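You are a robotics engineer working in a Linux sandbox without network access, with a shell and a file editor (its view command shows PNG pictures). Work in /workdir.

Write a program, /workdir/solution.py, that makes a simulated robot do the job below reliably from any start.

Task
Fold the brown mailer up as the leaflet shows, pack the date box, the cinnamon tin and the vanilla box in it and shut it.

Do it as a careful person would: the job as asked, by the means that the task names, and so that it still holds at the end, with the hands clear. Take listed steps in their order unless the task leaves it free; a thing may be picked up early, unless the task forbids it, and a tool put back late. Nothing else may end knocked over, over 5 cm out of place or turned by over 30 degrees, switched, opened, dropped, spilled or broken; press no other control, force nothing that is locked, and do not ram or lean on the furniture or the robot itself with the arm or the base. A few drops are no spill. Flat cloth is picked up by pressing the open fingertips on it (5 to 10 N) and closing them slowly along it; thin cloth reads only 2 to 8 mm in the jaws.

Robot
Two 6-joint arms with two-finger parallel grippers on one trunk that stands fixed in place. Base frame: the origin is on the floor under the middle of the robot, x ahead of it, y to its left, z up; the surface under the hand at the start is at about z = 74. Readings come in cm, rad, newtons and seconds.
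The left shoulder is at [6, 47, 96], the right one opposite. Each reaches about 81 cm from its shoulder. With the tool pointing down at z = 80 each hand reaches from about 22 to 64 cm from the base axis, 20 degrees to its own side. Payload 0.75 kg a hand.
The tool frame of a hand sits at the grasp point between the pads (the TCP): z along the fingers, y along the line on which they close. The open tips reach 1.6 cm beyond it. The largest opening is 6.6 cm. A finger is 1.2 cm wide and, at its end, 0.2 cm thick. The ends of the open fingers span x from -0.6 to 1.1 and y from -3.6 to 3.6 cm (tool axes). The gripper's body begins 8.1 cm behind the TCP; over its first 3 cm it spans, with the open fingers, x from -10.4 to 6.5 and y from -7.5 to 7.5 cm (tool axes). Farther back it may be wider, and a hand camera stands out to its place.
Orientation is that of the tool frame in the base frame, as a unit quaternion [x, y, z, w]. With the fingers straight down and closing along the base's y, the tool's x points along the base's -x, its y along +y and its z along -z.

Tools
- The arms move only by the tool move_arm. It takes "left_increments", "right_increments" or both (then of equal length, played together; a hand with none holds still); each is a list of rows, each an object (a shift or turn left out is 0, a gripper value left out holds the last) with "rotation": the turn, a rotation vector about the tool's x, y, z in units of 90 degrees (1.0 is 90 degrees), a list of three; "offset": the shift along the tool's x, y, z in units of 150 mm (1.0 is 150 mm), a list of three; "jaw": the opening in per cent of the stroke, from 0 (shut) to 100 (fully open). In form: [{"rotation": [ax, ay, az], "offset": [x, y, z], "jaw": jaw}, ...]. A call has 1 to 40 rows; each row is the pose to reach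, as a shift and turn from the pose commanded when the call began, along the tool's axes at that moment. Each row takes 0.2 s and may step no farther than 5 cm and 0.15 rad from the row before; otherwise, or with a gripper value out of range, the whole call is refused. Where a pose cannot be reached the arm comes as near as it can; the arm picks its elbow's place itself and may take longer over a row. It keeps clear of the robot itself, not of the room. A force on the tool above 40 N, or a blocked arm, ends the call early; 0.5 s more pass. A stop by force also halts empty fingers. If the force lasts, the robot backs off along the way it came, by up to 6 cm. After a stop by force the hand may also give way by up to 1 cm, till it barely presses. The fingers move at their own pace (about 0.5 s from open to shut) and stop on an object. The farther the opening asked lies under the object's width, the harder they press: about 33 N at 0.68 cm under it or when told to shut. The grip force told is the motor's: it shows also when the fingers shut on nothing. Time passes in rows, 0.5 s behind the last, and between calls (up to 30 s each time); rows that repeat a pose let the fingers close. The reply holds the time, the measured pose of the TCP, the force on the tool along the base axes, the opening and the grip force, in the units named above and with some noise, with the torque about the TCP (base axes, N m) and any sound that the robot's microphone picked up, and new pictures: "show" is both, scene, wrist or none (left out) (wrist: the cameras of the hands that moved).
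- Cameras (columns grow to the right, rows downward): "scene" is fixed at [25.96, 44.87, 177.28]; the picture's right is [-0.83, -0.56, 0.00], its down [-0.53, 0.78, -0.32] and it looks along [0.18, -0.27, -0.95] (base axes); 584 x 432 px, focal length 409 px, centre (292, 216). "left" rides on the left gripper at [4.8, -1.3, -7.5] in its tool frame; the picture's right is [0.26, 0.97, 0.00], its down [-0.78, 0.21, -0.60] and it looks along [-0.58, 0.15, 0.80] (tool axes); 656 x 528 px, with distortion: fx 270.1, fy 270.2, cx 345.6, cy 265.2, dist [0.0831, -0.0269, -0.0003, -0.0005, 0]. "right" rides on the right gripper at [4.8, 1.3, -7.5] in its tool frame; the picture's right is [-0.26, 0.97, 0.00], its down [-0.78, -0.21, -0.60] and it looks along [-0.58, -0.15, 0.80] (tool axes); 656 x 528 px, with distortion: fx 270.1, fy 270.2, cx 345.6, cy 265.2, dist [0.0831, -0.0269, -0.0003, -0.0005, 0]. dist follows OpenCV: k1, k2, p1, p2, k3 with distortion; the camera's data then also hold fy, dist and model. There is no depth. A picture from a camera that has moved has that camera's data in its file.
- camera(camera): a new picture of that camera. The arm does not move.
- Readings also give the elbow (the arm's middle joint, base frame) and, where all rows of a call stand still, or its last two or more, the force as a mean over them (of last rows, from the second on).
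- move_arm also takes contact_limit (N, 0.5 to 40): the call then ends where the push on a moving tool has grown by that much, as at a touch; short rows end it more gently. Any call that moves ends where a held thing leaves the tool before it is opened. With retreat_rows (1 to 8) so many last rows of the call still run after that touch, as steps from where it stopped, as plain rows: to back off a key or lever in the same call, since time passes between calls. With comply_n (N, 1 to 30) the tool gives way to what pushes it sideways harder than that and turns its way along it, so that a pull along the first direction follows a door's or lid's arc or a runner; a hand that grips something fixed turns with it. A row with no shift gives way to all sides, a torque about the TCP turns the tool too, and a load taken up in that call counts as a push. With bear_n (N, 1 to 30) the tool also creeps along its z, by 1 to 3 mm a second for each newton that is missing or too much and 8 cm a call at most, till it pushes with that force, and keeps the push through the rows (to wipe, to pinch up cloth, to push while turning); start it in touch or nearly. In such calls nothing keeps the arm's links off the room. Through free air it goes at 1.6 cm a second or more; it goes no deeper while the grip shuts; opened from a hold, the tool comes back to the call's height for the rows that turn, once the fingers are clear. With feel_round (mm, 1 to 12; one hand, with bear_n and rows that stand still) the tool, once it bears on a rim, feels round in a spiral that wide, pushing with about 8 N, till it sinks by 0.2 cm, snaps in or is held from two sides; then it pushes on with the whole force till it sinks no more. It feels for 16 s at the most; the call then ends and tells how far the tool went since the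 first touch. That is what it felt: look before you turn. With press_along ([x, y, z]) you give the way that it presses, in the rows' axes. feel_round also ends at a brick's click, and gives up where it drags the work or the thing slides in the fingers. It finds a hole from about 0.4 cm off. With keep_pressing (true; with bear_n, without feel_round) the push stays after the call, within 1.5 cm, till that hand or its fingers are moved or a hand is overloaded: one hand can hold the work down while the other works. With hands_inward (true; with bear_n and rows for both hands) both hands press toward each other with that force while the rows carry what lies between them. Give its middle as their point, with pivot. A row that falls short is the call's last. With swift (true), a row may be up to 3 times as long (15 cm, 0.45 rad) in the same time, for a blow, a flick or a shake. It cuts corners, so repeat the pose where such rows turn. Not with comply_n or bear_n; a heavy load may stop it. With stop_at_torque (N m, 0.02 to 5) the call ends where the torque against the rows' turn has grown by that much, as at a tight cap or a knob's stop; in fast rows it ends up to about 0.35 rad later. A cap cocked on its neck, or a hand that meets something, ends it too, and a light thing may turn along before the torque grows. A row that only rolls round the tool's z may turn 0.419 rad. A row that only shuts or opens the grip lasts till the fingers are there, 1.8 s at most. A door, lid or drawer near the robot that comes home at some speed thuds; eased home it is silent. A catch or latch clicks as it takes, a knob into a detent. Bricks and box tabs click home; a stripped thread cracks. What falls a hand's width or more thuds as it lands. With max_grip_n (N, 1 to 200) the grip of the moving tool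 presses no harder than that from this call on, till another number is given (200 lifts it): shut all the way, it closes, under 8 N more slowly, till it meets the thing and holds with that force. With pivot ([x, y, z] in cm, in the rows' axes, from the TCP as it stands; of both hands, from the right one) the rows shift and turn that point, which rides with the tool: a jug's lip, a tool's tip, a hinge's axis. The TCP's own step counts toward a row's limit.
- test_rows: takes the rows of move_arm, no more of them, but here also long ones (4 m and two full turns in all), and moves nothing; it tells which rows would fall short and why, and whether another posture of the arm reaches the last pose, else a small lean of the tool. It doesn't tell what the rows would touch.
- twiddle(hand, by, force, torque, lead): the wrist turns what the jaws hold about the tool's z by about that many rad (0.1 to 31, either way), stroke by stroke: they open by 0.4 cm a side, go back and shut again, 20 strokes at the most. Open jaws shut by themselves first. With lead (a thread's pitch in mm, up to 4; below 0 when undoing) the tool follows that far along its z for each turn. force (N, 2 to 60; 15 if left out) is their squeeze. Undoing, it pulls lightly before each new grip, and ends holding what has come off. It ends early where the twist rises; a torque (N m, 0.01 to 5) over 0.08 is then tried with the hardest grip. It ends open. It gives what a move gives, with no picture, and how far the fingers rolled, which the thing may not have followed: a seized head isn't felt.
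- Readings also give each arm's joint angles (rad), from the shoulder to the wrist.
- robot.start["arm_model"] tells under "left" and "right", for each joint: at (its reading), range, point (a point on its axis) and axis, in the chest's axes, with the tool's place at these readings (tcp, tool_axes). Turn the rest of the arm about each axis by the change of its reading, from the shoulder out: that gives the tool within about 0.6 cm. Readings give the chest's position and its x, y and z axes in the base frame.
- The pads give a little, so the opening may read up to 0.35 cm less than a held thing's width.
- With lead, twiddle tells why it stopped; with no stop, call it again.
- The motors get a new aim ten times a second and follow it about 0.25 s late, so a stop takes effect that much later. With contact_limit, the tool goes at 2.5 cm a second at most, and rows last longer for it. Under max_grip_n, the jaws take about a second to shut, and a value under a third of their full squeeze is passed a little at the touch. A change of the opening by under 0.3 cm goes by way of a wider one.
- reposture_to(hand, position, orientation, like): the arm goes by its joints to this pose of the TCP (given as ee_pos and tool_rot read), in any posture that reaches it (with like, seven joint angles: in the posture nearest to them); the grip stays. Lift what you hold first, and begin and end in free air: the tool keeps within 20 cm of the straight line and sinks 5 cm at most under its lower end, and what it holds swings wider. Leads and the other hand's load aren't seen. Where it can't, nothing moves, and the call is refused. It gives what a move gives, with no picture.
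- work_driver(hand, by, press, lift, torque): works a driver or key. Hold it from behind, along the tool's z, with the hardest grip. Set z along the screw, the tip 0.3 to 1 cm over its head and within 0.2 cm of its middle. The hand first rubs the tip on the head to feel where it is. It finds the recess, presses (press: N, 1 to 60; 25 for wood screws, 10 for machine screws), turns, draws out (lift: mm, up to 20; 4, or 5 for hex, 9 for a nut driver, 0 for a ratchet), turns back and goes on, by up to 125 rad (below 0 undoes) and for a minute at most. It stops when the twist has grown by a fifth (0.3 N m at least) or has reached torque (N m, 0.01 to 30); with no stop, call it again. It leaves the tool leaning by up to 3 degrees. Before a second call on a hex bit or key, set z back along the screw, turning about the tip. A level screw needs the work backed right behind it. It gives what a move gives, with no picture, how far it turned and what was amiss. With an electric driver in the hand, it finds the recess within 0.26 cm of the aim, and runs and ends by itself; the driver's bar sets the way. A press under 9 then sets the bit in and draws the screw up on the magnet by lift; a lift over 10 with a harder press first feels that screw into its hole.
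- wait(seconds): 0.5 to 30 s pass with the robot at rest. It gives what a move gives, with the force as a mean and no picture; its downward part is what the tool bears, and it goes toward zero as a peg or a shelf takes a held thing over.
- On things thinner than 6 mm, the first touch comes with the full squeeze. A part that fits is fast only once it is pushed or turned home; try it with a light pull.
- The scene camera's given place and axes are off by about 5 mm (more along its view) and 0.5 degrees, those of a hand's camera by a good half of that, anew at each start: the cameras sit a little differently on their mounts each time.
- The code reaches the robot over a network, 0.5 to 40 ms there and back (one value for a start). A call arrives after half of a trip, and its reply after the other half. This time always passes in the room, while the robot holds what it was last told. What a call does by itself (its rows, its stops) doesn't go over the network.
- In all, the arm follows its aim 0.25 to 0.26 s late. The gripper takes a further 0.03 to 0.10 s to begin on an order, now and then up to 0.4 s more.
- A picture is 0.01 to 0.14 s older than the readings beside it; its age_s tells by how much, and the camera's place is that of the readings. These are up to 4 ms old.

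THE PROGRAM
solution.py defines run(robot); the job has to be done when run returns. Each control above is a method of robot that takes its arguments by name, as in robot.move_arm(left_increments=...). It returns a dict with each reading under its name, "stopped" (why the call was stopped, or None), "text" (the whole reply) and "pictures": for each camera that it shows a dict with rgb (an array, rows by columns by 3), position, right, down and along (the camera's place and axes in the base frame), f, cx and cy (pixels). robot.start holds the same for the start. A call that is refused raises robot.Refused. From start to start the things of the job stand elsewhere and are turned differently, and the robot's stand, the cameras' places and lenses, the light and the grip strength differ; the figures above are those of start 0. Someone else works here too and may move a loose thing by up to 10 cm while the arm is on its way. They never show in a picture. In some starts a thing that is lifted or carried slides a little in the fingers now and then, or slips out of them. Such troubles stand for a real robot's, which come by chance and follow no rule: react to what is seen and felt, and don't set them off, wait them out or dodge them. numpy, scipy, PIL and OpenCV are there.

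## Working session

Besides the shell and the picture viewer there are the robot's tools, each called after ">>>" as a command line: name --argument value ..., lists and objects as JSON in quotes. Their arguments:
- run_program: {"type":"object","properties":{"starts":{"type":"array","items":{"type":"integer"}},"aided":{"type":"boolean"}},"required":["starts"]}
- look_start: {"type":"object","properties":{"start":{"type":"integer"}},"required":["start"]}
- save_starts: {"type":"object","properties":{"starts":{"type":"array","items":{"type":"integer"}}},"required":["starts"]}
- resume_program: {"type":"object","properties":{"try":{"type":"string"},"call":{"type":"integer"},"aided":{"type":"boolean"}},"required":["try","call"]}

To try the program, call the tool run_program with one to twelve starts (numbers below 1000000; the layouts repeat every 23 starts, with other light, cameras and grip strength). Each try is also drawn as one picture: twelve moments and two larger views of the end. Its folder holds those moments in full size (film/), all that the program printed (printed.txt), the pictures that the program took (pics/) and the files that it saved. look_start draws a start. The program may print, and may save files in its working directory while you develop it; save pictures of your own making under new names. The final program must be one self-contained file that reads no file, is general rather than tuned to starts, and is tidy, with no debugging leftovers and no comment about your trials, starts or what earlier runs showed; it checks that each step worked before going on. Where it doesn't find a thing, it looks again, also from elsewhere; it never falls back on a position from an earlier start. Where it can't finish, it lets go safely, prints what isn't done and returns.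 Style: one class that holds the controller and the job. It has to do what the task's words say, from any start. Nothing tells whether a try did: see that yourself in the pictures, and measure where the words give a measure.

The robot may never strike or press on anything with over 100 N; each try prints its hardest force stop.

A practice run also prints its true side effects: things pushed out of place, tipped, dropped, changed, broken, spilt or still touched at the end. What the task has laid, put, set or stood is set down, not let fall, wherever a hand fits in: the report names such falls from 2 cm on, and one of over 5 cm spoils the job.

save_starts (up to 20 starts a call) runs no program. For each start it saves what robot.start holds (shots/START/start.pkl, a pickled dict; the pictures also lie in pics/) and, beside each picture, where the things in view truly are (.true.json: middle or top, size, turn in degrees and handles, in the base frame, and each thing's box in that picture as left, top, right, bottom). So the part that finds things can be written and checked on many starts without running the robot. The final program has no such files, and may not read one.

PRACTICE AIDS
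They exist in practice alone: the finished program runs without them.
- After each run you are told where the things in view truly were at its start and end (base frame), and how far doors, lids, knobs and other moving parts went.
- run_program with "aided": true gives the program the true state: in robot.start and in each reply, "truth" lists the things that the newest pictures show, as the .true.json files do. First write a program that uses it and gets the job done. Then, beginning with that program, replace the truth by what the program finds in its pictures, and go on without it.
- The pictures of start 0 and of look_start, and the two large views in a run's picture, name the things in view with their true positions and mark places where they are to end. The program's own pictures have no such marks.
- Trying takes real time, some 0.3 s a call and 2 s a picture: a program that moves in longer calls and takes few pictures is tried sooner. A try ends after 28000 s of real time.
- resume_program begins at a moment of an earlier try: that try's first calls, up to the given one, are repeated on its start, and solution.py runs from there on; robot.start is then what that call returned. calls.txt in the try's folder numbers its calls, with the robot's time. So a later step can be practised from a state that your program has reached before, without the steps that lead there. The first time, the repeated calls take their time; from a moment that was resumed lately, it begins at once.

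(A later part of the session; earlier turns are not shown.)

>>> run_program --starts '[253,254,256,258,259,260,261,263,264,266,269,272]'

```text
start 253: the program ran to its end; ended at 795 s after 483 calls; force stops 0; side effects: none; picture: runs/087_start253/film.png
truly, at the start (base frame, cm): brown mailer middle [35.3, 30.4, 74.1], turned -91.0 degrees; date box middle [36.7, -4.6, 76.4], turned -166.0 degrees; brown mailer inside top [35.7, 30.4, 74.3], turned -91.0 degrees; cinnamon tin middle [39.3, -12.7, 76.4], turned -162.0 degrees; vanilla box middle [41.6, -20.0, 76.4], turned -159.0 degrees; brown mailer back wall middle [45.1, 30.3, 74.1], turned to -0.0 degrees (shut 90.0, open 0.0); brown mailer front wall middle [25.6, 30.5, 74.1], turned to 0.0 degrees (shut 90.0, open 0.0); brown mailer right outer wall middle [35.2, 16.4, 74.1], turned to 0.0 degrees (shut 90.0, open 0.0); brown mailer right back ear middle [44.8, 17.5, 74.1], turned to 0.0 degrees (shut 90.0, open 0.0); brown mailer right front ear middle [25.5, 17.8, 74.1], turned to -0.0 degrees (shut 90.0, open 0.0); brown mailer right wall top middle [35.1, 12.4, 74.1], turned to 0.0 degrees (shut 90.0, open 0.0); brown mailer left outer wall middle [35.5, 44.4, 74.1], turned to 0.0 degrees (shut 90.0, open 0.0); brown mailer left back ear middle [45.2, 43.0, 74.1], turned to 0.0 degrees (shut 90.0, open 0.0); brown mailer left front ear middle [25.8, 43.3, 74.1], turned to -0.0 degrees (shut 90.0, open 0.0); brown mailer lid middle [54.8, 30.2, 74.1], turned to -0.0 degrees (shut 90.0, open 0.0); brown mailer right inner wall middle [35.1, 8.5, 74.1], turned to 0.0 degrees (shut 90.0, open 0.0)
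truly, at the end (base frame, cm): brown mailer middle [33.2, 11.9, 74.1], turned -6.0 degrees; date box middle [33.0, 11.9, 75.1], turned -97.0 degrees; brown mailer inside top [33.3, 12.3, 74.3], turned -6.0 degrees; cinnamon tin middle [33.1, 12.0, 76.8], turned -97.0 degrees; vanilla box middle [32.7, 11.4, 78.4], turned 173.0 degrees; red napkin middle [60.3, 76.3, 77.5]
truly, parts that move: brown mailer back wall turns from 90 (shut) to 0 (open) degrees: -0 at the start, -0.1 to 93.3 on the way, 91.1 at the end; brown mailer front wall turns from 90 (shut) to 0 (open) degrees: 0 at the start, 0 to 90.1 on the way, 89.3 at the end; brown mailer right outer wall turns from 90 (shut) to 0 (open) degrees: 0 at the start, -5 to 90.4 on the way, 89.7 at the end; brown mailer right back ear turns from 90 (shut) to 0 (open) degrees: 0 at the start, -70.8 to 150.3 on the way, 89.6 at the end; brown mailer right front ear turns from 90 (shut) to 0 (open) degrees: -0 at the start, -0 to 156 on the way, 89.6 at the end; brown mailer right wall top turns from 90 (shut) to 0 (open) degrees: 0 at the start, -1 to 98.5 on the way, 80.8 at the end; brown mailer left outer wall turns from 90 (shut) to 0 (open) degrees: 0 at the start, -0.3 to 90.4 on the way, 89.7 at the end; brown mailer left back ear turns from 90 (shut) to 0 (open) degrees: 0 at the start, -64.9 to 152.2 on the way, 89.6 at the end
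The mailer is folded, packed and shut.

start 254: the program ran to its end; ended at 816 s after 502 calls; force stops 0; side effects: none; picture: runs/087_start254/film.png
truly, at the start (base frame, cm): brown mailer middle [34.6, 19.7, 74.1], turned -80.0 degrees; date box middle [52.7, -15.7, 76.4], turned 149.0 degrees; brown mailer inside top [35.0, 19.8, 74.3], turned -80.0 degrees; cinnamon tin middle [48.8, -23.3, 76.4], turned 153.0 degrees; vanilla box middle [45.2, -30.1, 76.4], turned 156.0 degrees; brown mailer right outer wall middle [37.1, 6.0, 74.1], turned to -0.0 degrees (shut 90.0, open 0.0); brown mailer front wall middle [25.0, 18.0, 74.1], turned to 0.0 degrees (shut 90.0, open 0.0); brown mailer right front ear middle [27.4, 5.4, 74.1], turned to -0.0 degrees (shut 90.0, open 0.0); brown mailer right wall top middle [37.8, 2.0, 74.1], turned to 0.0 degrees (shut 90.0, open 0.0); brown mailer back wall middle [44.2, 21.5, 74.1], turned to -0.0 degrees (shut 90.0, open 0.0); brown mailer right inner wall middle [38.5, -1.8, 74.1], turned to 0.0 degrees (shut 90.0, open 0.0); brown mailer right back ear middle [46.4, 8.9, 74.1], turned to 0.0 degrees (shut 90.0, open 0.0); goods board middle [49.0, -22.8, 74.8], turned 152.0 degrees; brown mailer left front ear middle [22.8, 30.5, 74.1], turned to -0.0 degrees (shut 90.0, open 0.0); brown mailer left outer wall middle [32.1, 33.5, 74.1], turned to 0.0 degrees (shut 90.0, open 0.0); brown mailer left back ear middle [41.8, 34.0, 74.1], turned to 0.0 degrees (shut 90.0, open 0.0)
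truly, at the end (base frame, cm): brown mailer middle [33.7, 10.9, 74.1], turned -4.0 degrees; date box middle [33.5, 11.1, 75.1], turned -94.0 degrees; brown mailer inside top [33.7, 11.3, 74.3], turned -4.0 degrees; cinnamon tin middle [33.5, 11.0, 76.8], turned 86.0 degrees; vanilla box middle [33.4, 10.6, 78.4], turned -4.0 degrees; red napkin middle [65.3, 66.2, 77.5]
truly, parts that move: brown mailer right outer wall turns from 90 (shut) to 0 (open) degrees: -0 at the start, -5.8 to 90.3 on the way, 89.7 at the end; brown mailer front wall turns from 90 (shut) to 0 (open) degrees: 0 at the start, 0 to 90.5 on the way, 89.3 at the end; brown mailer right front ear turns from 90 (shut) to 0 (open) degrees: -0 at the start, -0 to 153.9 on the way, 89.6 at the end; brown mailer right wall top turns from 90 (shut) to 0 (open) degrees: 0 at the start, -1 to 98.7 on the way, 80.9 at the end; brown mailer back wall turns from 90 (shut) to 0 (open) degrees: -0 at the start, -0.3 to 95.4 on the way, 91.1 at the end; brown mailer right inner wall turns from 90 (shut) to 0 (open) degrees: 0 at the start, -0.8 to 110 on the way, 98.5 at the end; brown mailer right back ear turns from 90 (shut) to 0 (open) degrees: 0 at the start, -73.2 to 147.9 on the way, 89.6 at the end; brown mailer left front ear turns from 90 (shut) to 0 (open) degrees: -0 at the start, -0 to 157.8 on the way, 89.6 at the end
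Trouble in getting the date box packed: stopped in row 7 (right hand): the held thing left the tool; the commanded pose is now the measured one
The mailer is folded, packed and shut.

start 256: the program ran to its end; ended at 796 s after 484 calls; force stops 0; side effects: none; picture: runs/087_start256/film.png
truly, at the start (base frame, cm): brown mailer middle [27.9, 23.3, 74.1], turned -86.0 degrees; date box middle [44.2, -33.7, 76.4], turned -3.0 degrees; brown mailer inside top [28.3, 23.3, 74.3], turned -86.0 degrees; cinnamon tin middle [44.2, -25.2, 76.4], turned 0.0 degrees; vanilla box middle [44.2, -17.5, 76.4], turned 3.0 degrees; goods board middle [44.2, -25.7, 74.8], turned 0.0 degrees; brown mailer right back ear middle [38.3, 11.2, 74.1], turned to 0.0 degrees (shut 90.0, open 0.0); brown mailer right outer wall middle [28.8, 9.3, 74.1], turned to 0.0 degrees (shut 90.0, open 0.0); brown mailer right wall top middle [29.0, 5.3, 74.1], turned to 0.0 degrees (shut 90.0, open 0.0); brown mailer right inner wall middle [29.3, 1.4, 74.1], turned to 0.0 degrees (shut 90.0, open 0.0); brown mailer back wall middle [37.7, 23.9, 74.1], turned to -0.0 degrees (shut 90.0, open 0.0); brown mailer right lid wing middle [48.0, 12.6, 74.1], turned to 0.0 degrees (shut 90.0, open 0.0); brown mailer right front ear middle [19.0, 9.9, 74.1], turned to -0.0 degrees (shut 90.0, open 0.0); brown mailer lid middle [47.3, 24.5, 74.1], turned to -0.0 degrees (shut 90.0, open 0.0); brown mailer front wall middle [18.1, 22.6, 74.1], turned to 0.0 degrees (shut 90.0, open 0.0); brown mailer left back ear middle [36.7, 36.6, 74.1], turned to 0.0 degrees (shut 90.0, open 0.0)
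truly, at the end (base frame, cm): brown mailer middle [33.5, 11.3, 74.1], turned -3.0 degrees; date box middle [33.2, 11.7, 75.1], turned -93.0 degrees; brown mailer inside top [33.6, 11.7, 74.3], turned -3.0 degrees; cinnamon tin middle [33.4, 11.9, 76.8], turned -94.0 degrees; vanilla box middle [32.9, 11.3, 78.4], turned -3.0 degrees; red napkin middle [55.3, 66.2, 77.5]; blue tea towel middle [60.7, 69.4, 75.9]; linen basket middle [62.7, 67.3, 77.2], turned 0.0 degrees; green dish cloth middle [68.9, 67.7, 77.2]
truly, parts that move: brown mailer right back ear turns from 90 (shut) to 0 (open) degrees: 0 at the start, -72.1 to 148.5 on the way, 89.6 at the end; brown mailer right outer wall turns from 90 (shut) to 0 (open) degrees: 0 at the start, -5.4 to 90.4 on the way, 89.7 at the end; brown mailer right wall top turns from 90 (shut) to 0 (open) degrees: 0 at the start, -1.3 to 98.2 on the way, 82.9 at the end; brown mailer right inner wall turns from 90 (shut) to 0 (open) degrees: 0 at the start, -1 to 109.3 on the way, 96.5 at the end; brown mailer back wall turns from 90 (shut) to 0 (open) degrees: -0 at the start, -0.2 to 154.7 on the way, 91.1 at the end; brown mailer right lid wing turns from 90 (shut) to 0 (open) degrees: 0 at the start, 0 to 148.9 on the way, 89.2 at the end; brown mailer right front ear turns from 90 (shut) to 0 (open) degrees: -0 at the start, -0 to 154 on the way, 89.6 at the end; brown mailer lid turns from 90 (shut) to 0 (open) degrees: -0 at the start, -7 to 91.2 on the way, 91.2 at the end
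The mailer is folded, packed and shut.

start 258: the program ran to its end; ended at 960 s after 633 calls; force stops 0; side effects: none; picture: runs/087_start258/film.png
truly, at the start (base frame, cm): brown mailer middle [36.3, 28.6, 74.1], turned -66.0 degrees; date box middle [59.5, -12.3, 76.4], turned 81.0 degrees; brown mailer inside top [36.7, 28.8, 74.3], turned -66.0 degrees; cinnamon tin middle [51.0, -11.5, 76.4], turned 84.0 degrees; vanilla box middle [43.4, -10.7, 76.4], turned 87.0 degrees; brown mailer back wall middle [45.3, 32.5, 74.1], turned to -0.0 degrees (shut 90.0, open 0.0); brown mailer right inner wall middle [45.1, 8.5, 74.1], turned to 0.0 degrees (shut 90.0, open 0.0); brown mailer right outer wall middle [41.9, 15.8, 74.1], turned to 0.0 degrees (shut 90.0, open 0.0); goods board middle [51.5, -11.5, 74.8], turned 84.0 degrees; brown mailer right back ear middle [50.3, 20.8, 74.1], turned to 0.0 degrees (shut 90.0, open 0.0); brown mailer front wall middle [27.4, 24.7, 74.1], turned to 0.0 degrees (shut 90.0, open 0.0); brown mailer right front ear middle [32.5, 13.1, 74.1], turned to -0.0 degrees (shut 90.0, open 0.0); brown mailer right wall top middle [43.5, 12.1, 74.1], turned to 0.0 degrees (shut 90.0, open 0.0); brown mailer left outer wall middle [30.7, 41.4, 74.1], turned to 0.0 degrees (shut 90.0, open 0.0); brown mailer left back ear middle [40.1, 44.2, 74.1], turned to 0.0 degrees (shut 90.0, open 0.0); brown mailer lid middle [54.2, 36.4, 74.1], turned to -0.0 degrees (shut 90.0, open 0.0)
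truly, at the end (base frame, cm): brown mailer middle [33.5, 11.1, 74.1], turned -4.0 degrees; date box middle [33.3, 11.2, 75.1], turned 87.0 degrees; brown mailer inside top [33.5, 11.5, 74.3], turned -4.0 degrees; cinnamon tin middle [33.3, 11.0, 76.8], turned 86.0 degrees; vanilla box middle [32.9, 10.1, 78.4], turned -3.0 degrees; red napkin middle [60.3, 71.2, 77.5]; brown mailer tuck flap middle [34.1, 19.8, 96.6], turned to -0.0 degrees (shut 90.0, open 0.0); blue tea towel middle [65.7, 74.4, 75.9]; brown mailer lid middle [34.0, 18.7, 87.4], turned to -0.5 degrees (shut 90.0, open 0.0)
truly, parts that move: brown mailer back wall turns from 90 (shut) to 0 (open) degrees: -0 at the start, -0.4 to 93.9 on the way, 83.7 at the end; brown mailer right inner wall turns from 90 (shut) to 0 (open) degrees: 0 at the start, -0.8 to 106 on the way, 98 at the end; brown mailer right outer wall turns from 90 (shut) to 0 (open) degrees: 0 at the start, -5.2 to 90.4 on the way, 89.6 at the end; brown mailer right back ear turns from 90 (shut) to 0 (open) degrees: 0 at the start, -72.5 to 148.7 on the way, 89.5 at the end; brown mailer front wall turns from 90 (shut) to 0 (open) degrees: 0 at the start, 0 to 90.4 on the way, 83.7 at the end; brown mailer right front ear turns from 90 (shut) to 0 (open) degrees: -0 at the start, -5.5 to 153.7 on the way, 89.5 at the end; brown mailer right wall top turns from 90 (shut) to 0 (open) degrees: 0 at the start, -1.1 to 98.4 on the way, 81.3 at the end; brown mailer left outer wall turns from 90 (shut) to 0 (open) degrees: 0 at the start, -0.2 to 90.4 on the way, 89.6 at the end
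Trouble in getting the left wing folded: the left wing is not folded in
Trouble in getting the cinnamon tin packed: the front is not in the left hand
Trouble in getting the vanilla box packed: the front is not in the left hand
Trouble in getting the lid shut: the flap is not in the left hand
Trouble in getting the lid shut: the flap is not in the left hand
Trouble in getting the lid shut: the flap is not in the left hand
Trouble in getting the lid shut: the flap is not in the left hand
Trouble in getting the lid shut: the flap is not in the left hand
Trouble in getting the lid shut: the flap is not in the left hand
Trouble in getting the lid shut: the flap is not in the left hand
Not done: the lid shut

start 259: the program ran to its end; ended at 779 s after 459 calls; force stops 0; side effects: none; picture: runs/087_start259/film.png
truly, at the start (base frame, cm): brown mailer middle [40.2, 24.0, 74.1], turned -69.0 degrees; date box middle [46.9, -15.6, 76.4], turned 92.0 degrees; brown mailer inside top [40.6, 24.2, 74.3], turned -69.0 degrees; cinnamon tin middle [38.4, -16.4, 76.4], turned 96.0 degrees; vanilla box middle [30.8, -17.1, 76.4], turned 99.0 degrees; brown mailer front wall middle [31.1, 20.5, 74.1], turned to 0.0 degrees (shut 90.0, open 0.0); brown mailer right front ear middle [35.7, 8.7, 74.1], turned to -0.0 degrees (shut 90.0, open 0.0); goods board middle [38.9, -16.4, 74.8], turned 95.0 degrees; brown mailer left front ear middle [26.6, 32.5, 74.1], turned to -0.0 degrees (shut 90.0, open 0.0); brown mailer right outer wall middle [45.2, 10.9, 74.1], turned to 0.0 degrees (shut 90.0, open 0.0); brown mailer right wall top middle [46.6, 7.2, 74.1], turned to 0.0 degrees (shut 90.0, open 0.0); brown mailer left outer wall middle [35.2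, 37.1, 74.1], turned to 0.0 degrees (shut 90.0, open 0.0); brown mailer back wall middle [49.4, 27.5, 74.1], turned to -0.0 degrees (shut 90.0, open 0.0); brown mailer right inner wall middle [48.0, 3.5, 74.1], turned to 0.0 degrees (shut 90.0, open 0.0); brown mailer right back ear middle [53.8, 15.5, 74.1], turned to 0.0 degrees (shut 90.0, open 0.0); brown mailer left wall top middle [33.8, 40.8, 74.1], turned to 0.0 degrees (shut 90.0, open 0.0)
truly, at the end (base frame, cm): brown mailer middle [32.6, 12.1, 74.1], turned -2.0 degrees; date box middle [32.5, 12.1, 75.1], turned 89.0 degrees; brown mailer inside top [32.6, 12.5, 74.3], turned -2.0 degrees; cinnamon tin middle [32.5, 12.2, 76.8], turned 88.0 degrees; vanilla box middle [32.8, 11.7, 78.4], turned -1.0 degrees; red napkin middle [65.3, 66.2, 77.5]
truly, parts that move: brown mailer front wall turns from 90 (shut) to 0 (open) degrees: 0 at the start, -0.8 to 91.3 on the way, 89.3 at the end; brown mailer right front ear turns from 90 (shut) to 0 (open) degrees: -0 at the start, -0 to 151.7 on the way, 89.6 at the end; brown mailer left front ear turns from 90 (shut) to 0 (open) degrees: -0 at the start, -0 to 157.7 on the way, 89.6 at the end; brown mailer right outer wall turns from 90 (shut) to 0 (open) degrees: 0 at the start, -5.2 to 90.4 on the way, 89.7 at the end; brown mailer right wall top turns from 90 (shut) to 0 (open) degrees: 0 at the start, -1.1 to 98.4 on the way, 80.8 at the end; brown mailer left outer wall turns from 90 (shut) to 0 (open) degrees: 0 at the start, -0.4 to 90.4 on the way, 89.7 at the end; brown mailer back wall turns from 90 (shut) to 0 (open) degrees: -0 at the start, -0.4 to 158.7 on the way, 91.1 at the end; brown mailer right inner wall turns from 90 (shut) to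 0 (open) degrees: 0 at the start, -0.8 to 106.8 on the way, 98.5 at the end
The mailer is folded, packed and shut.

start 260: the program ran to its end; ended at 458 s after 300 calls; force stops 0; side effects: none; picture: runs/087_start260/film.png
truly, at the start (base frame, cm): brown mailer middle [27.4, 32.5, 74.1], turned -93.0 degrees; date box middle [42.8, -5.3, 76.4], turned 164.0 degrees; brown mailer inside top [27.8, 32.5, 74.3], turned -93.0 degrees; cinnamon tin middle [40.9, -13.6, 76.4], turned 167.0 degrees; vanilla box middle [39.2, -21.1, 76.4], turned 170.0 degrees; goods board middle [41.0, -13.1, 74.8], turned 167.0 degrees; brown mailer back wall middle [37.2, 32.0, 74.1], turned to -0.0 degrees (shut 90.0, open 0.0); brown mailer lid middle [46.8, 31.6, 74.1], turned to -0.0 degrees (shut 90.0, open 0.0); brown mailer right inner wall middle [26.4, 10.6, 74.1], turned to 0.0 degrees (shut 90.0, open 0.0); brown mailer right back ear middle [36.5, 19.3, 74.1], turned to 0.0 degrees (shut 90.0, open 0.0); brown mailer right lid wing middle [46.3, 19.7, 74.1], turned to 0.0 degrees (shut 90.0, open 0.0); brown mailer left back ear middle [37.6, 44.8, 74.1], turned to 0.0 degrees (shut 90.0, open 0.0); brown mailer left lid wing middle [47.4, 43.5, 74.1], turned to 0.0 degrees (shut 90.0, open 0.0); brown mailer right wall top middle [26.6, 14.5, 74.1], turned to 0.0 degrees (shut 90.0, open 0.0); brown mailer tuck flap middle [56.1, 31.2, 74.1], turned to -0.0 degrees (shut 90.0, open 0.0); brown mailer right outer wall middle [26.8, 18.5, 74.1], turned to 0.0 degrees (shut 90.0, open 0.0)
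truly, at the end (base frame, cm): brown mailer middle [47.0, 22.9, 80.6], turned -116.0 degrees; date box middle [43.6, -5.5, 76.4], turned 161.0 degrees; brown mailer inside top [47.1, 22.8, 80.2], turned -116.0 degrees; cinnamon tin middle [41.4, -13.7, 76.4], turned 164.0 degrees; vanilla box middle [39.4, -21.0, 76.4], turned 167.0 degrees; brown mailer left inner wall middle [56.8, 42.4, 80.2], turned to 0.9 degrees (shut 90.0, open 0.0); brown mailer left wall top middle [54.9, 39.0, 80.3], turned to 0.8 degrees (shut 90.0, open 0.0); brown mailer left front ear middle [55.4, 33.1, 88.1], turned to 0.6 degrees (shut 90.0, open 0.0); brown mailer left outer wall middle [53.1, 35.4, 80.3], turned to 0.9 degrees (shut 90.0, open 0.0); red napkin middle [60.3, 76.3, 77.5]; brown mailer front wall middle [49.8, 21.6, 88.4], turned to 63.5 degrees (shut 90.0, open 0.0); brown mailer left back ear middle [54.6, 30.2, 77.0], turned to 90.5 degrees (shut 90.0, open 0.0)
truly, parts that move: brown mailer back wall turns from 90 (shut) to 0 (open) degrees: -0 at the start, -1.1 to 106.7 on the way, 80.5 at the end; brown mailer lid turns from 90 (shut) to 0 (open) degrees: -0 at the start, -0.9 to 0.5 on the way, -0.1 at the end; brown mailer right inner wall turns from 90 (shut) to 0 (open) degrees: 0 at the start, -1.6 to 1 on the way, -1.2 at the end; brown mailer right back ear turns from 90 (shut) to 0 (open) degrees: 0 at the start, -66.9 to 1.1 on the way, -17 at the end; brown mailer right lid wing turns from 90 (shut) to 0 (open) degrees: 0 at the start, 0 to 1.2 on the way, 0.7 at the end; brown mailer left back ear turns from 90 (shut) to 0 (open) degrees: 0 at the start, -60.8 to 153.3 on the way, 90.5 at the end; brown mailer left lid wing turns from 90 (shut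) to 0 (open) degrees: 0 at the start, 0 to 0 on the way, 0 at the end; brown mailer right wall top turns from 90 (shut) to 0 (open) degrees: 0 at the start, -1.6 to 0.9 on the way, -1.6 at the end
Trouble in getting the back wall up: the right hand cannot get to its work
Trouble in getting the back wall up: the left back ear is not in the left hand
Trouble in getting the back wall up: the left back ear is not in the left hand
Trouble in getting the back wall up: the left back ear is not in the left hand
Trouble in getting the left wall locked: the left front ear is not in
Trouble in getting the left wall locked: the mailer has no clear way
Trouble in getting the left wall locked: the mailer has no clear way
Trouble in getting the left wall locked: the mailer has no clear way
Trouble in getting the left wall locked: the mailer has no clear way
Trouble in getting the left wall locked: the mailer has no clear way
Trouble in getting the left wall locked: the mailer has no clear way
Not done: the left wall locked, the right wall locked, the right wing folded, the left wing folded, the date box packed, the cinnamon tin packed, the vanilla box packed, the lid shut

start 261: the program ran to its end; ended at 807 s after 484 calls; force stops 0; side effects: none; picture: runs/087_start261/film.png
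truly, at the start (base frame, cm): brown mailer middle [32.4, 17.5, 74.1], turned -90.0 degrees; date box middle [42.5, -25.0, 76.4], turned -128.0 degrees; brown mailer inside top [32.8, 17.5, 74.3], turned -90.0 degrees; cinnamon tin middle [49.5, -29.8, 76.4], turned -124.0 degrees; vanilla box middle [55.9, -34.1, 76.4], turned -121.0 degrees; brown mailer right outer wall middle [32.5, 3.5, 74.1], turned to 0.0 degrees (shut 90.0, open 0.0); brown mailer right front ear middle [22.8, 4.7, 74.1], turned to 0.0 degrees (shut 90.0, open 0.0); brown mailer right wall top middle [32.5, -0.5, 74.1], turned to 0.0 degrees (shut 90.0, open 0.0); brown mailer right inner wall middle [32.5, -4.4, 74.1], turned to 0.0 degrees (shut 90.0, open 0.0); brown mailer front wall middle [22.6, 17.5, 74.1], turned to 0.0 degrees (shut 90.0, open 0.0); brown mailer right back ear middle [42.1, 4.8, 74.1], turned to 0.0 degrees (shut 90.0, open 0.0); goods board middle [49.1, -29.5, 74.8], turned -124.0 degrees; brown mailer back wall middle [42.2, 17.6, 74.1], turned to -0.0 degrees (shut 90.0, open 0.0); brown mailer right lid wing middle [51.9, 5.7, 74.1], turned to 0.0 degrees (shut 90.0, open 0.0); brown mailer left front ear middle [22.6, 30.2, 74.1], turned to -0.0 degrees (shut 90.0, open 0.0); brown mailer left outer wall middle [32.3, 31.5, 74.1], turned to 0.0 degrees (shut 90.0, open 0.0)
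truly, at the end (base frame, cm): brown mailer middle [33.5, 11.9, 74.1], turned -3.0 degrees; date box middle [33.4, 12.2, 75.1], turned -93.0 degrees; brown mailer inside top [33.6, 12.3, 74.3], turned -3.0 degrees; cinnamon tin middle [33.6, 12.1, 76.8], turned -93.0 degrees; vanilla box middle [33.5, 11.5, 78.4], turned 176.0 degrees; red napkin middle [65.3, 61.3, 77.5]; goods board middle [49.1, -29.5, 74.8], turned -124.0 degrees
truly, parts that move: brown mailer right outer wall turns from 90 (shut) to 0 (open) degrees: 0 at the start, -5.5 to 90.3 on the way, 89.7 at the end; brown mailer right front ear turns from 90 (shut) to 0 (open) degrees: 0 at the start, 0 to 153 on the way, 89.6 at the end; brown mailer right wall top turns from 90 (shut) to 0 (open) degrees: 0 at the start, -1.2 to 99 on the way, 80.6 at the end; brown mailer right inner wall turns from 90 (shut) to 0 (open) degrees: 0 at the start, -0.9 to 109.5 on the way, 98.8 at the end; brown mailer front wall turns from 90 (shut) to 0 (open) degrees: 0 at the start, -0.2 to 91.1 on the way, 89.3 at the end; brown mailer right back ear turns from 90 (shut) to 0 (open) degrees: 0 at the start, -72.7 to 149.9 on the way, 89.6 at the end; brown mailer back wall turns from 90 (shut) to 0 (open) degrees: -0 at the start, -0.3 to 93.6 on the way, 91.1 at the end; brown mailer right lid wing turns from 90 (shut) to 0 (open) degrees: 0 at the start, 0 to 147.8 on the way, 89.2 at the end
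Trouble in getting the cinnamon tin packed: the cinnamon tin is not in the hand
The mailer is folded, packed and shut.

start 263: the program ran to its end; ended at 812 s after 488 calls; force stops 0; side effects: none; picture: runs/087_start263/film.png
truly, at the start (base frame, cm): brown mailer middle [44.5, 27.1, 74.1], turned -57.0 degrees; date box middle [48.1, -24.2, 76.4], turned 55.0 degrees; brown mailer inside top [44.8, 27.3, 74.3], turned -57.0 degrees; cinnamon tin middle [40.8, -19.8, 76.4], turned 59.0 degrees; vanilla box middle [34.3, -15.7, 76.4], turned 62.0 degrees; brown mailer front wall middle [36.3, 21.7, 74.1], turned to 0.0 degrees (shut 90.0, open 0.0); brown mailer right front ear middle [43.4, 11.1, 74.1], turned to -0.0 degrees (shut 90.0, open 0.0); brown mailer right outer wall middle [52.2, 15.4, 74.1], turned to 0.0 degrees (shut 90.0, open 0.0); brown mailer back wall middle [52.7, 32.5, 74.1], turned to -0.0 degrees (shut 90.0, open 0.0); brown mailer left front ear middle [29.4, 32.5, 74.1], turned to -0.0 degrees (shut 90.0, open 0.0); brown mailer left outer wall middle [36.8, 38.8, 74.1], turned to 0.0 degrees (shut 90.0, open 0.0); brown mailer right wall top middle [54.4, 12.1, 74.1], turned to 0.0 degrees (shut 90.0, open 0.0); brown mailer right back ear middle [59.6, 21.8, 74.1], turned to 0.0 degrees (shut 90.0, open 0.0); goods board middle [41.3, -20.0, 74.8], turned 59.0 degrees; brown mailer left back ear middle [45.5, 43.1, 74.1], turned to 0.0 degrees (shut 90.0, open 0.0); brown mailer left wall top middle [34.6, 42.1, 74.1], turned to 0.0 degrees (shut 90.0, open 0.0)
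truly, at the end (base frame, cm): brown mailer middle [33.0, 11.8, 74.1], turned -3.0 degrees; date box middle [32.9, 11.8, 75.1], turned 87.0 degrees; brown mailer inside top [33.0, 12.2, 74.3], turned -3.0 degrees; cinnamon tin middle [33.0, 11.9, 76.8], turned 87.0 degrees; vanilla box middle [33.0, 11.4, 78.4], turned -3.0 degrees; red napkin middle [65.3, 71.3, 77.5]
truly, parts that move: brown mailer front wall turns from 90 (shut) to 0 (open) degrees: 0 at the start, -0.6 to 90.9 on the way, 88.9 at the end; brown mailer right front ear turns from 90 (shut) to 0 (open) degrees: -0 at the start, -0 to 152.5 on the way, 89.6 at the end; brown mailer right outer wall turns from 90 (shut) to 0 (open) degrees: 0 at the start, -5.4 to 90.4 on the way, 89.7 at the end; brown mailer back wall turns from 90 (shut) to 0 (open) degrees: -0 at the start, -0.3 to 92.1 on the way, 91.1 at the end; brown mailer left front ear turns from 90 (shut) to 0 (open) degrees: -0 at the start, -0 to 156.9 on the way, 89.7 at the end; brown mailer left outer wall turns from 90 (shut) to 0 (open) degrees: 0 at the start, -0.4 to 90.4 on the way, 89.7 at the end; brown mailer right wall top turns from 90 (shut) to 0 (open) degrees: 0 at the start, -1.1 to 97.7 on the way, 80.4 at the end; brown mailer right back ear turns from 90 (shut) to 0 (open) degrees: 0 at the start, -73.3 to 151.6 on the way, 89.6 at the end
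Trouble in getting the back wall up: the left hand cannot get to its work
The mailer is folded, packed and shut.

start 264: the program ran to its end; ended at 781 s after 463 calls; force stops 0; side effects: none; picture: runs/087_start264/film.png
truly, at the start (base frame, cm): brown mailer middle [32.0, 24.9, 74.1], turned -60.0 degrees; date box middle [36.3, -14.5, 76.4], turned -120.0 degrees; brown mailer inside top [32.4, 25.1, 74.3], turned -60.0 degrees; cinnamon tin middle [43.8, -18.3, 76.4], turned -117.0 degrees; vanilla box middle [50.7, -21.8, 76.4], turned -114.0 degrees; goods board middle [43.4, -18.1, 74.8], turned -117.0 degrees; brown mailer right inner wall middle [42.9, 5.9, 74.1], turned to 0.0 degrees (shut 90.0, open 0.0); brown mailer right front ear middle [29.9, 9.1, 74.1], turned to -0.0 degrees (shut 90.0, open 0.0); brown mailer right wall top middle [40.9, 9.3, 74.1], turned to 0.0 degrees (shut 90.0, open 0.0); brown mailer right outer wall middle [38.9, 12.8, 74.1], turned to 0.0 degrees (shut 90.0, open 0.0); brown mailer front wall middle [23.5, 20.1, 74.1], turned to 0.0 degrees (shut 90.0, open 0.0); brown mailer right back ear middle [46.7, 18.6, 74.1], turned to 0.0 degrees (shut 90.0, open 0.0); brown mailer back wall middle [40.6, 29.8, 74.1], turned to -0.0 degrees (shut 90.0, open 0.0); brown mailer left front ear middle [17.3, 31.3, 74.1], turned to -0.0 degrees (shut 90.0, open 0.0); brown mailer left outer wall middle [25.1, 37.1, 74.1], turned to 0.0 degrees (shut 90.0, open 0.0); brown mailer left back ear middle [34.1, 40.8, 74.1], turned to 0.0 degrees (shut 90.0, open 0.0)
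truly, at the end (base frame, cm): brown mailer middle [33.6, 11.8, 74.1], turned -4.0 degrees; date box middle [33.1, 12.3, 75.1], turned -93.0 degrees; brown mailer inside top [33.7, 12.2, 74.3], turned -4.0 degrees; vanilla box middle [33.1, 11.6, 78.4], turned 178.0 degrees; red napkin middle [55.3, 71.2, 77.5]; blue tea towel middle [60.7, 74.4, 75.9]; linen basket middle [62.7, 72.3, 77.2], turned 0.0 degrees
truly, parts that move: brown mailer right inner wall turns from 90 (shut) to 0 (open) degrees: 0 at the start, -0.6 to 104.7 on the way, 98.1 at the end; brown mailer right front ear turns from 90 (shut) to 0 (open) degrees: -0 at the start, -0 to 152.6 on the way, 89.6 at the end; brown mailer right wall top turns from 90 (shut) to 0 (open) degrees: 0 at the start, -0.9 to 98.3 on the way, 81.3 at the end; brown mailer right outer wall turns from 90 (shut) to 0 (open) degrees: 0 at the start, -6.6 to 90.4 on the way, 89.7 at the end; brown mailer front wall turns from 90 (shut) to 0 (open) degrees: 0 at the start, 0 to 91.2 on the way, 88.7 at the end; brown mailer right back ear turns from 90 (shut) to 0 (open) degrees: 0 at the start, -73.2 to 152.9 on the way, 89.6 at the end; brown mailer back wall turns from 90 (shut) to 0 (open) degrees: -0 at the start, -0.2 to 94 on the way, 91.1 at the end; brown mailer left front ear turns from 90 (shut) to 0 (open) degrees: -0 at the start, -0 to 157.3 on the way, 89.6 at the end
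The mailer is folded, packed and shut.

start 266: the program ran to its end; ended at 875 s after 539 calls; force stops 0; side effects: none; picture: runs/087_start266/film.png
truly, at the start (base frame, cm): brown mailer middle [38.0, 10.7, 74.1], turned -59.0 degrees; date box middle [46.3, -38.8, 76.4], turned 73.0 degrees; brown mailer inside top [38.4, 10.9, 74.3], turned -59.0 degrees; cinnamon tin middle [38.0, -36.8, 76.4], turned 76.0 degrees; vanilla box middle [30.5, -34.9, 76.4], turned 79.0 degrees; goods board middle [38.5, -36.9, 74.8], turned 76.0 degrees; brown mailer front wall middle [29.7, 5.6, 74.1], turned to 0.0 degrees (shut 90.0, open 0.0); brown mailer right front ear middle [36.4, -5.2, 74.1], turned to -0.0 degrees (shut 90.0, open 0.0); brown mailer left front ear middle [23.2, 16.6, 74.1], turned to -0.0 degrees (shut 90.0, open 0.0); brown mailer right outer wall middle [45.3, -1.3, 74.1], turned to 0.0 degrees (shut 90.0, open 0.0); brown mailer left outer wall middle [30.8, 22.7, 74.1], turned to 0.0 degrees (shut 90.0, open 0.0); brown mailer right wall top middle [47.3, -4.7, 74.1], turned to 0.0 degrees (shut 90.0, open 0.0); brown mailer back wall middle [46.4, 15.8, 74.1], turned to -0.0 degrees (shut 90.0, open 0.0); brown mailer left wall top middle [28.7, 26.1, 74.1], turned to 0.0 degrees (shut 90.0, open 0.0); brown mailer right inner wall middle [49.4, -8.1, 74.1], turned to 0.0 degrees (shut 90.0, open 0.0); brown mailer right back ear middle [52.9, 4.8, 74.1], turned to 0.0 degrees (shut 90.0, open 0.0)
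truly, at the end (base frame, cm): brown mailer middle [33.5, 11.5, 74.1], turned -4.0 degrees; date box middle [33.5, 11.5, 75.1], turned 86.0 degrees; brown mailer inside top [33.5, 11.9, 74.3], turned -4.0 degrees; cinnamon tin middle [33.5, 11.4, 76.8], turned 86.0 degrees; vanilla box middle [33.3, 10.9, 78.4], turned -4.0 degrees; goods board middle [38.5, -36.9, 74.8], turned 76.0 degrees; red napkin middle [65.3, 56.2, 77.5]
truly, parts that move: brown mailer front wall turns from 90 (shut) to 0 (open) degrees: 0 at the start, -0.6 to 91.4 on the way, 89.3 at the end; brown mailer right front ear turns from 90 (shut) to 0 (open) degrees: -0 at the start, -0 to 154.9 on the way, 89.6 at the end; brown mailer left front ear turns from 90 (shut) to 0 (open) degrees: -0 at the start, -0 to 159.3 on the way, 89.6 at the end; brown mailer right outer wall turns from 90 (shut) to 0 (open) degrees: 0 at the start, -6.2 to 90.4 on the way, 89.7 at the end; brown mailer left outer wall turns from 90 (shut) to 0 (open) degrees: 0 at the start, -0.4 to 90.4 on the way, 89.7 at the end; brown mailer right wall top turns from 90 (shut) to 0 (open) degrees: 0 at the start, -1.3 to 98 on the way, 82.9 at the end; brown mailer back wall turns from 90 (shut) to 0 (open) degrees: -0 at the start, -0.2 to 97.7 on the way, 91.1 at the end; brown mailer left wall top turns from 90 (shut) to 0 (open) degrees: 0 at the start, -0.1 to 96 on the way, 81.5 at the end
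Trouble in getting the back wall up: the left back ear is not in the left hand
The mailer is folded, packed and shut.

start 269: the program ran to its end; ended at 334 s after 230 calls; force stops 0; side effects: none; picture: runs/087_start269/film.png
truly, at the start (base frame, cm): brown mailer middle [34.4, 32.0, 74.1], turned -114.0 degrees; date box middle [34.6, -19.7, 76.4], turned -46.0 degrees; brown mailer inside top [34.8, 31.9, 74.3], turned -114.0 degrees; cinnamon tin middle [40.3, -13.4, 76.4], turned -42.0 degrees; vanilla box middle [45.5, -7.7, 76.4], turned -39.0 degrees; goods board middle [40.0, -13.8, 74.8], turned -42.0 degrees; brown mailer right inner wall middle [25.7, 11.9, 74.1], turned to 0.0 degrees (shut 90.0, open 0.0); brown mailer right outer wall middle [28.8, 19.2, 74.1], turned to 0.0 degrees (shut 90.0, open 0.0); brown mailer right back ear middle [38.2, 16.5, 74.1], turned to 0.0 degrees (shut 90.0, open 0.0); brown mailer right wall top middle [27.2, 15.5, 74.1], turned to 0.0 degrees (shut 90.0, open 0.0); brown mailer back wall middle [43.4, 28.1, 74.1], turned to -0.0 degrees (shut 90.0, open 0.0); brown mailer right lid wing middle [47.5, 13.3, 74.1], turned to 0.0 degrees (shut 90.0, open 0.0); brown mailer right front ear middle [20.5, 24.2, 74.1], turned to -0.0 degrees (shut 90.0, open 0.0); brown mailer front wall middle [25.5, 35.9, 74.1], turned to 0.0 degrees (shut 90.0, open 0.0); brown mailer lid middle [52.3, 24.2, 74.1], turned to -0.0 degrees (shut 90.0, open 0.0); brown mailer left back ear middle [48.4, 39.9, 74.1], turned to 0.0 degrees (shut 90.0, open 0.0)
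truly, at the end (base frame, cm): brown mailer middle [34.4, 23.5, 74.4], turned -76.0 degrees; date box middle [34.6, -19.8, 76.4], turned -46.0 degrees; brown mailer inside top [34.8, 23.6, 74.5], turned -76.0 degrees; cinnamon tin middle [40.3, -13.5, 76.4], turned -42.0 degrees; vanilla box middle [45.5, -7.8, 76.4], turned -39.0 degrees; brown mailer left lid wing middle [39.6, 37.3, 87.2], turned to 10.6 degrees (shut 90.0, open 0.0); brown mailer left inner wall middle [29.1, 44.7, 74.2], turned to -0.0 degrees (shut 90.0, open 0.0); brown mailer left back ear middle [37.8, 37.5, 77.6], turned to 4.2 degrees (shut 90.0, open 0.0); brown mailer left wall top middle [30.0, 40.9, 74.2], turned to 0.5 degrees (shut 90.0, open 0.0); brown mailer left outer wall middle [31.0, 37.1, 74.1], turned to 1.1 degrees (shut 90.0, open 0.0); brown mailer tuck flap middle [44.8, 26.5, 96.4], turned to -0.0 degrees (shut 90.0, open 0.0); brown mailer left front ear middle [23.3, 33.9, 76.9], turned to 0.9 degrees (shut 90.0, open 0.0); brown mailer lid middle [43.0, 25.9, 87.4], turned to -0.3 degrees (shut 90.0, open 0.0); brown mailer back wall middle [41.1, 25.2, 77.9], turned to 78.4 degrees (shut 90.0, open 0.0); red napkin middle [65.3, 76.2, 77.5]
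truly, parts that move: brown mailer right inner wall turns from 90 (shut) to 0 (open) degrees: 0 at the start, -1.1 to 8.5 on the way, 2.1 at the end; brown mailer right outer wall turns from 90 (shut) to 0 (open) degrees: 0 at the start, -6.6 to 5.5 on the way, 2.6 at the end; brown mailer right back ear turns from 90 (shut) to 0 (open) degrees: 0 at the start, -74.3 to 1.3 on the way, -19.9 at the end; brown mailer right wall top turns from 90 (shut) to 0 (open) degrees: 0 at the start, -1.3 to 7.8 on the way, 2.2 at the end; brown mailer back wall turns from 90 (shut) to 0 (open) degrees: -0 at the start, -0.3 to 105.2 on the way, 78.4 at the end; brown mailer right lid wing turns from 90 (shut) to 0 (open) degrees: 0 at the start, 0 to 1.1 on the way, 0.7 at the end; brown mailer right front ear turns from 90 (shut) to 0 (open) degrees: -0 at the start, -6.4 to 1.3 on the way, -1.1 at the end; brown mailer front wall turns from 90 (shut) to 0 (open) degrees: 0 at the start, -0.5 to 90.2 on the way, 51.9 at the end
Trouble in getting the back wall up: the mailer has no clear way
Trouble in getting the left wall locked: the mailer has no clear way
Trouble in getting the left wall locked: the mailer has no clear way
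Trouble in getting the left wall locked: the mailer has no clear way
Trouble in getting the left wall locked: the mailer has no clear way
Trouble in getting the left wall locked: the mailer has no clear way
Trouble in getting the left wall locked: the mailer has no clear way
Trouble in getting the left wall locked: the mailer has no clear way
Not done: the left wall locked, the right wall locked, the right wing folded, the left wing folded, the date box packed, the cinnamon tin packed, the vanilla box packed, the lid shut

start 272: the program ran to its end; ended at 792 s after 473 calls; force stops 0; side effects: none; picture: runs/087_start272/film.png
truly, at the start (base frame, cm): brown mailer middle [37.5, 28.7, 74.1], turned -90.0 degrees; date box middle [44.6, -7.0, 76.4], turned 172.0 degrees; brown mailer inside top [37.9, 28.7, 74.3], turned -90.0 degrees; cinnamon tin middle [43.9, -15.5, 76.4], turned 175.0 degrees; vanilla box middle [43.3, -23.2, 76.4], turned 179.0 degrees; goods board middle [44.0, -15.0, 74.8], turned 175.0 degrees; brown mailer right outer wall middle [37.4, 14.7, 74.1], turned to 0.0 degrees (shut 90.0, open 0.0); brown mailer right inner wall middle [37.4, 6.7, 74.1], turned to 0.0 degrees (shut 90.0, open 0.0); brown mailer right wall top middle [37.4, 10.7, 74.1], turned to 0.0 degrees (shut 90.0, open 0.0); brown mailer right front ear middle [27.8, 16.0, 74.1], turned to 0.0 degrees (shut 90.0, open 0.0); brown mailer right back ear middle [47.1, 15.8, 74.1], turned to 0.0 degrees (shut 90.0, open 0.0); brown mailer front wall middle [27.8, 28.7, 74.1], turned to 0.0 degrees (shut 90.0, open 0.0); brown mailer back wall middle [47.4, 28.6, 74.1], turned to -0.0 degrees (shut 90.0, open 0.0); brown mailer right lid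 wing middle [56.9, 16.6, 74.1], turned to 0.0 degrees (shut 90.0, open 0.0); brown mailer lid middle [57.0, 28.5, 74.1], turned to -0.0 degrees (shut 90.0, open 0.0); brown mailer left outer wall middle [37.6, 42.7, 74.1], turned to 0.0 degrees (shut 90.0, open 0.0)
truly, at the end (base frame, cm): brown mailer middle [32.9, 12.3, 74.1], turned -4.0 degrees; date box middle [32.8, 12.5, 75.1], turned -94.0 degrees; brown mailer inside top [33.0, 12.7, 74.3], turned -4.0 degrees; cinnamon tin middle [32.7, 11.9, 76.8], turned 85.0 degrees; vanilla box middle [33.0, 11.6, 78.4], turned -3.0 degrees
truly, parts that move: brown mailer right outer wall turns from 90 (shut) to 0 (open) degrees: 0 at the start, -4.9 to 90.4 on the way, 89.7 at the end; brown mailer right inner wall turns from 90 (shut) to 0 (open) degrees: 0 at the start, -0.9 to 110.3 on the way, 98.9 at the end; brown mailer right wall top turns from 90 (shut) to 0 (open) degrees: 0 at the start, -1.1 to 98.1 on the way, 80.4 at the end; brown mailer right front ear turns from 90 (shut) to 0 (open) degrees: 0 at the start, 0 to 157 on the way, 89.7 at the end; brown mailer right back ear turns from 90 (shut) to 0 (open) degrees: 0 at the start, -71.5 to 149 on the way, 89.6 at the end; brown mailer front wall turns from 90 (shut) to 0 (open) degrees: 0 at the start, -0.4 to 90.5 on the way, 89.3 at the end; brown mailer back wall turns from 90 (shut) to 0 (open) degrees: -0 at the start, -0.4 to 160.1 on the way, 91.1 at the end; brown mailer right lid wing turns from 90 (shut) to 0 (open) degrees: 0 at the start, 0 to 150.4 on the way, 89.5 at the end
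The mailer is folded, packed and shut.
```

```bash
cd /workdir; ls runs | tail -15; wc -l src/*.py solution.py; for s in 258 260 269; do echo "=== $s"; cat runs/087_start$s/printed.txt | cut -c1-200; done
```

```text
086_start250
086_start251
086_start252
087_start253
087_start254
087_start256
087_start258
087_start259
087_start260
087_start261
087_start263
087_start264
087_start266
087_start269
087_start272
   279 src/p0_head.py
   205 src/p1_arm.py
   158 src/p2_see.py
   211 src/p3_way.py
   254 src/p4_track.py
   175 src/p5_fold.py
   199 src/p6_work.py
   684 src/p7_job.py
     4 src/p9_run.py
  2158 solution.py
  4327 total
=== 258
Trouble in getting the left wing folded: the left wing is not folded in
Trouble in getting the cinnamon tin packed: the front is not in the left hand
Trouble in getting the vanilla box packed: the front is not in the left hand
Trouble in getting the lid shut: the flap is not in the left hand
Trouble in getting the lid shut: the flap is not in the left hand
Trouble in getting the lid shut: the flap is not in the left hand
Trouble in getting the lid shut: the flap is not in the left hand
Trouble in getting the lid shut: the flap is not in the left hand
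Trouble in getting the lid shut: the flap is not in the left hand
Trouble in getting the lid shut: the flap is not in the left hand
Not done: the lid shut
=== 260
Trouble in getting the back wall up: the right hand cannot get to its work
Trouble in getting the back wall up: the left back ear is not in the left hand
Trouble in getting the back wall up: the left back ear is not in the left hand
Trouble in getting the back wall up: the left back ear is not in the left hand
Trouble in getting the left wall locked: the left front ear is not in
Trouble in getting the left wall locked: the mailer has no clear way
Trouble in getting the left wall locked: the mailer has no clear way
Trouble in getting the left wall locked: the mailer has no clear way
Trouble in getting the left wall locked: the mailer has no clear way
Trouble in getting the left wall locked: the mailer has no clear way
Trouble in getting the left wall locked: the mailer has no clear way
Not done: the left wall locked, the right wall locked, the right wing folded, the left wing folded, the date box packed, the cinnamon tin packed, the vanilla box packed, the lid shut
=== 269
Trouble in getting the back wall up: the mailer has no clear way
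Trouble in getting the left wall locked: the mailer has no clear way
Trouble in getting the left wall locked: the mailer has no clear way
Trouble in getting the left wall locked: the mailer has no clear way
Trouble in getting the left wall locked: the mailer has no clear way
Trouble in getting the left wall locked: the mailer has no clear way
Trouble in getting the left wall locked: the mailer has no clear way
Trouble in getting the left wall locked: the mailer has no clear way
Not done: the left wall locked, the right wall locked, the right wing folded, the left wing folded, the date box packed, the cinnamon tin packed, the vanilla box packed, the lid shut
```

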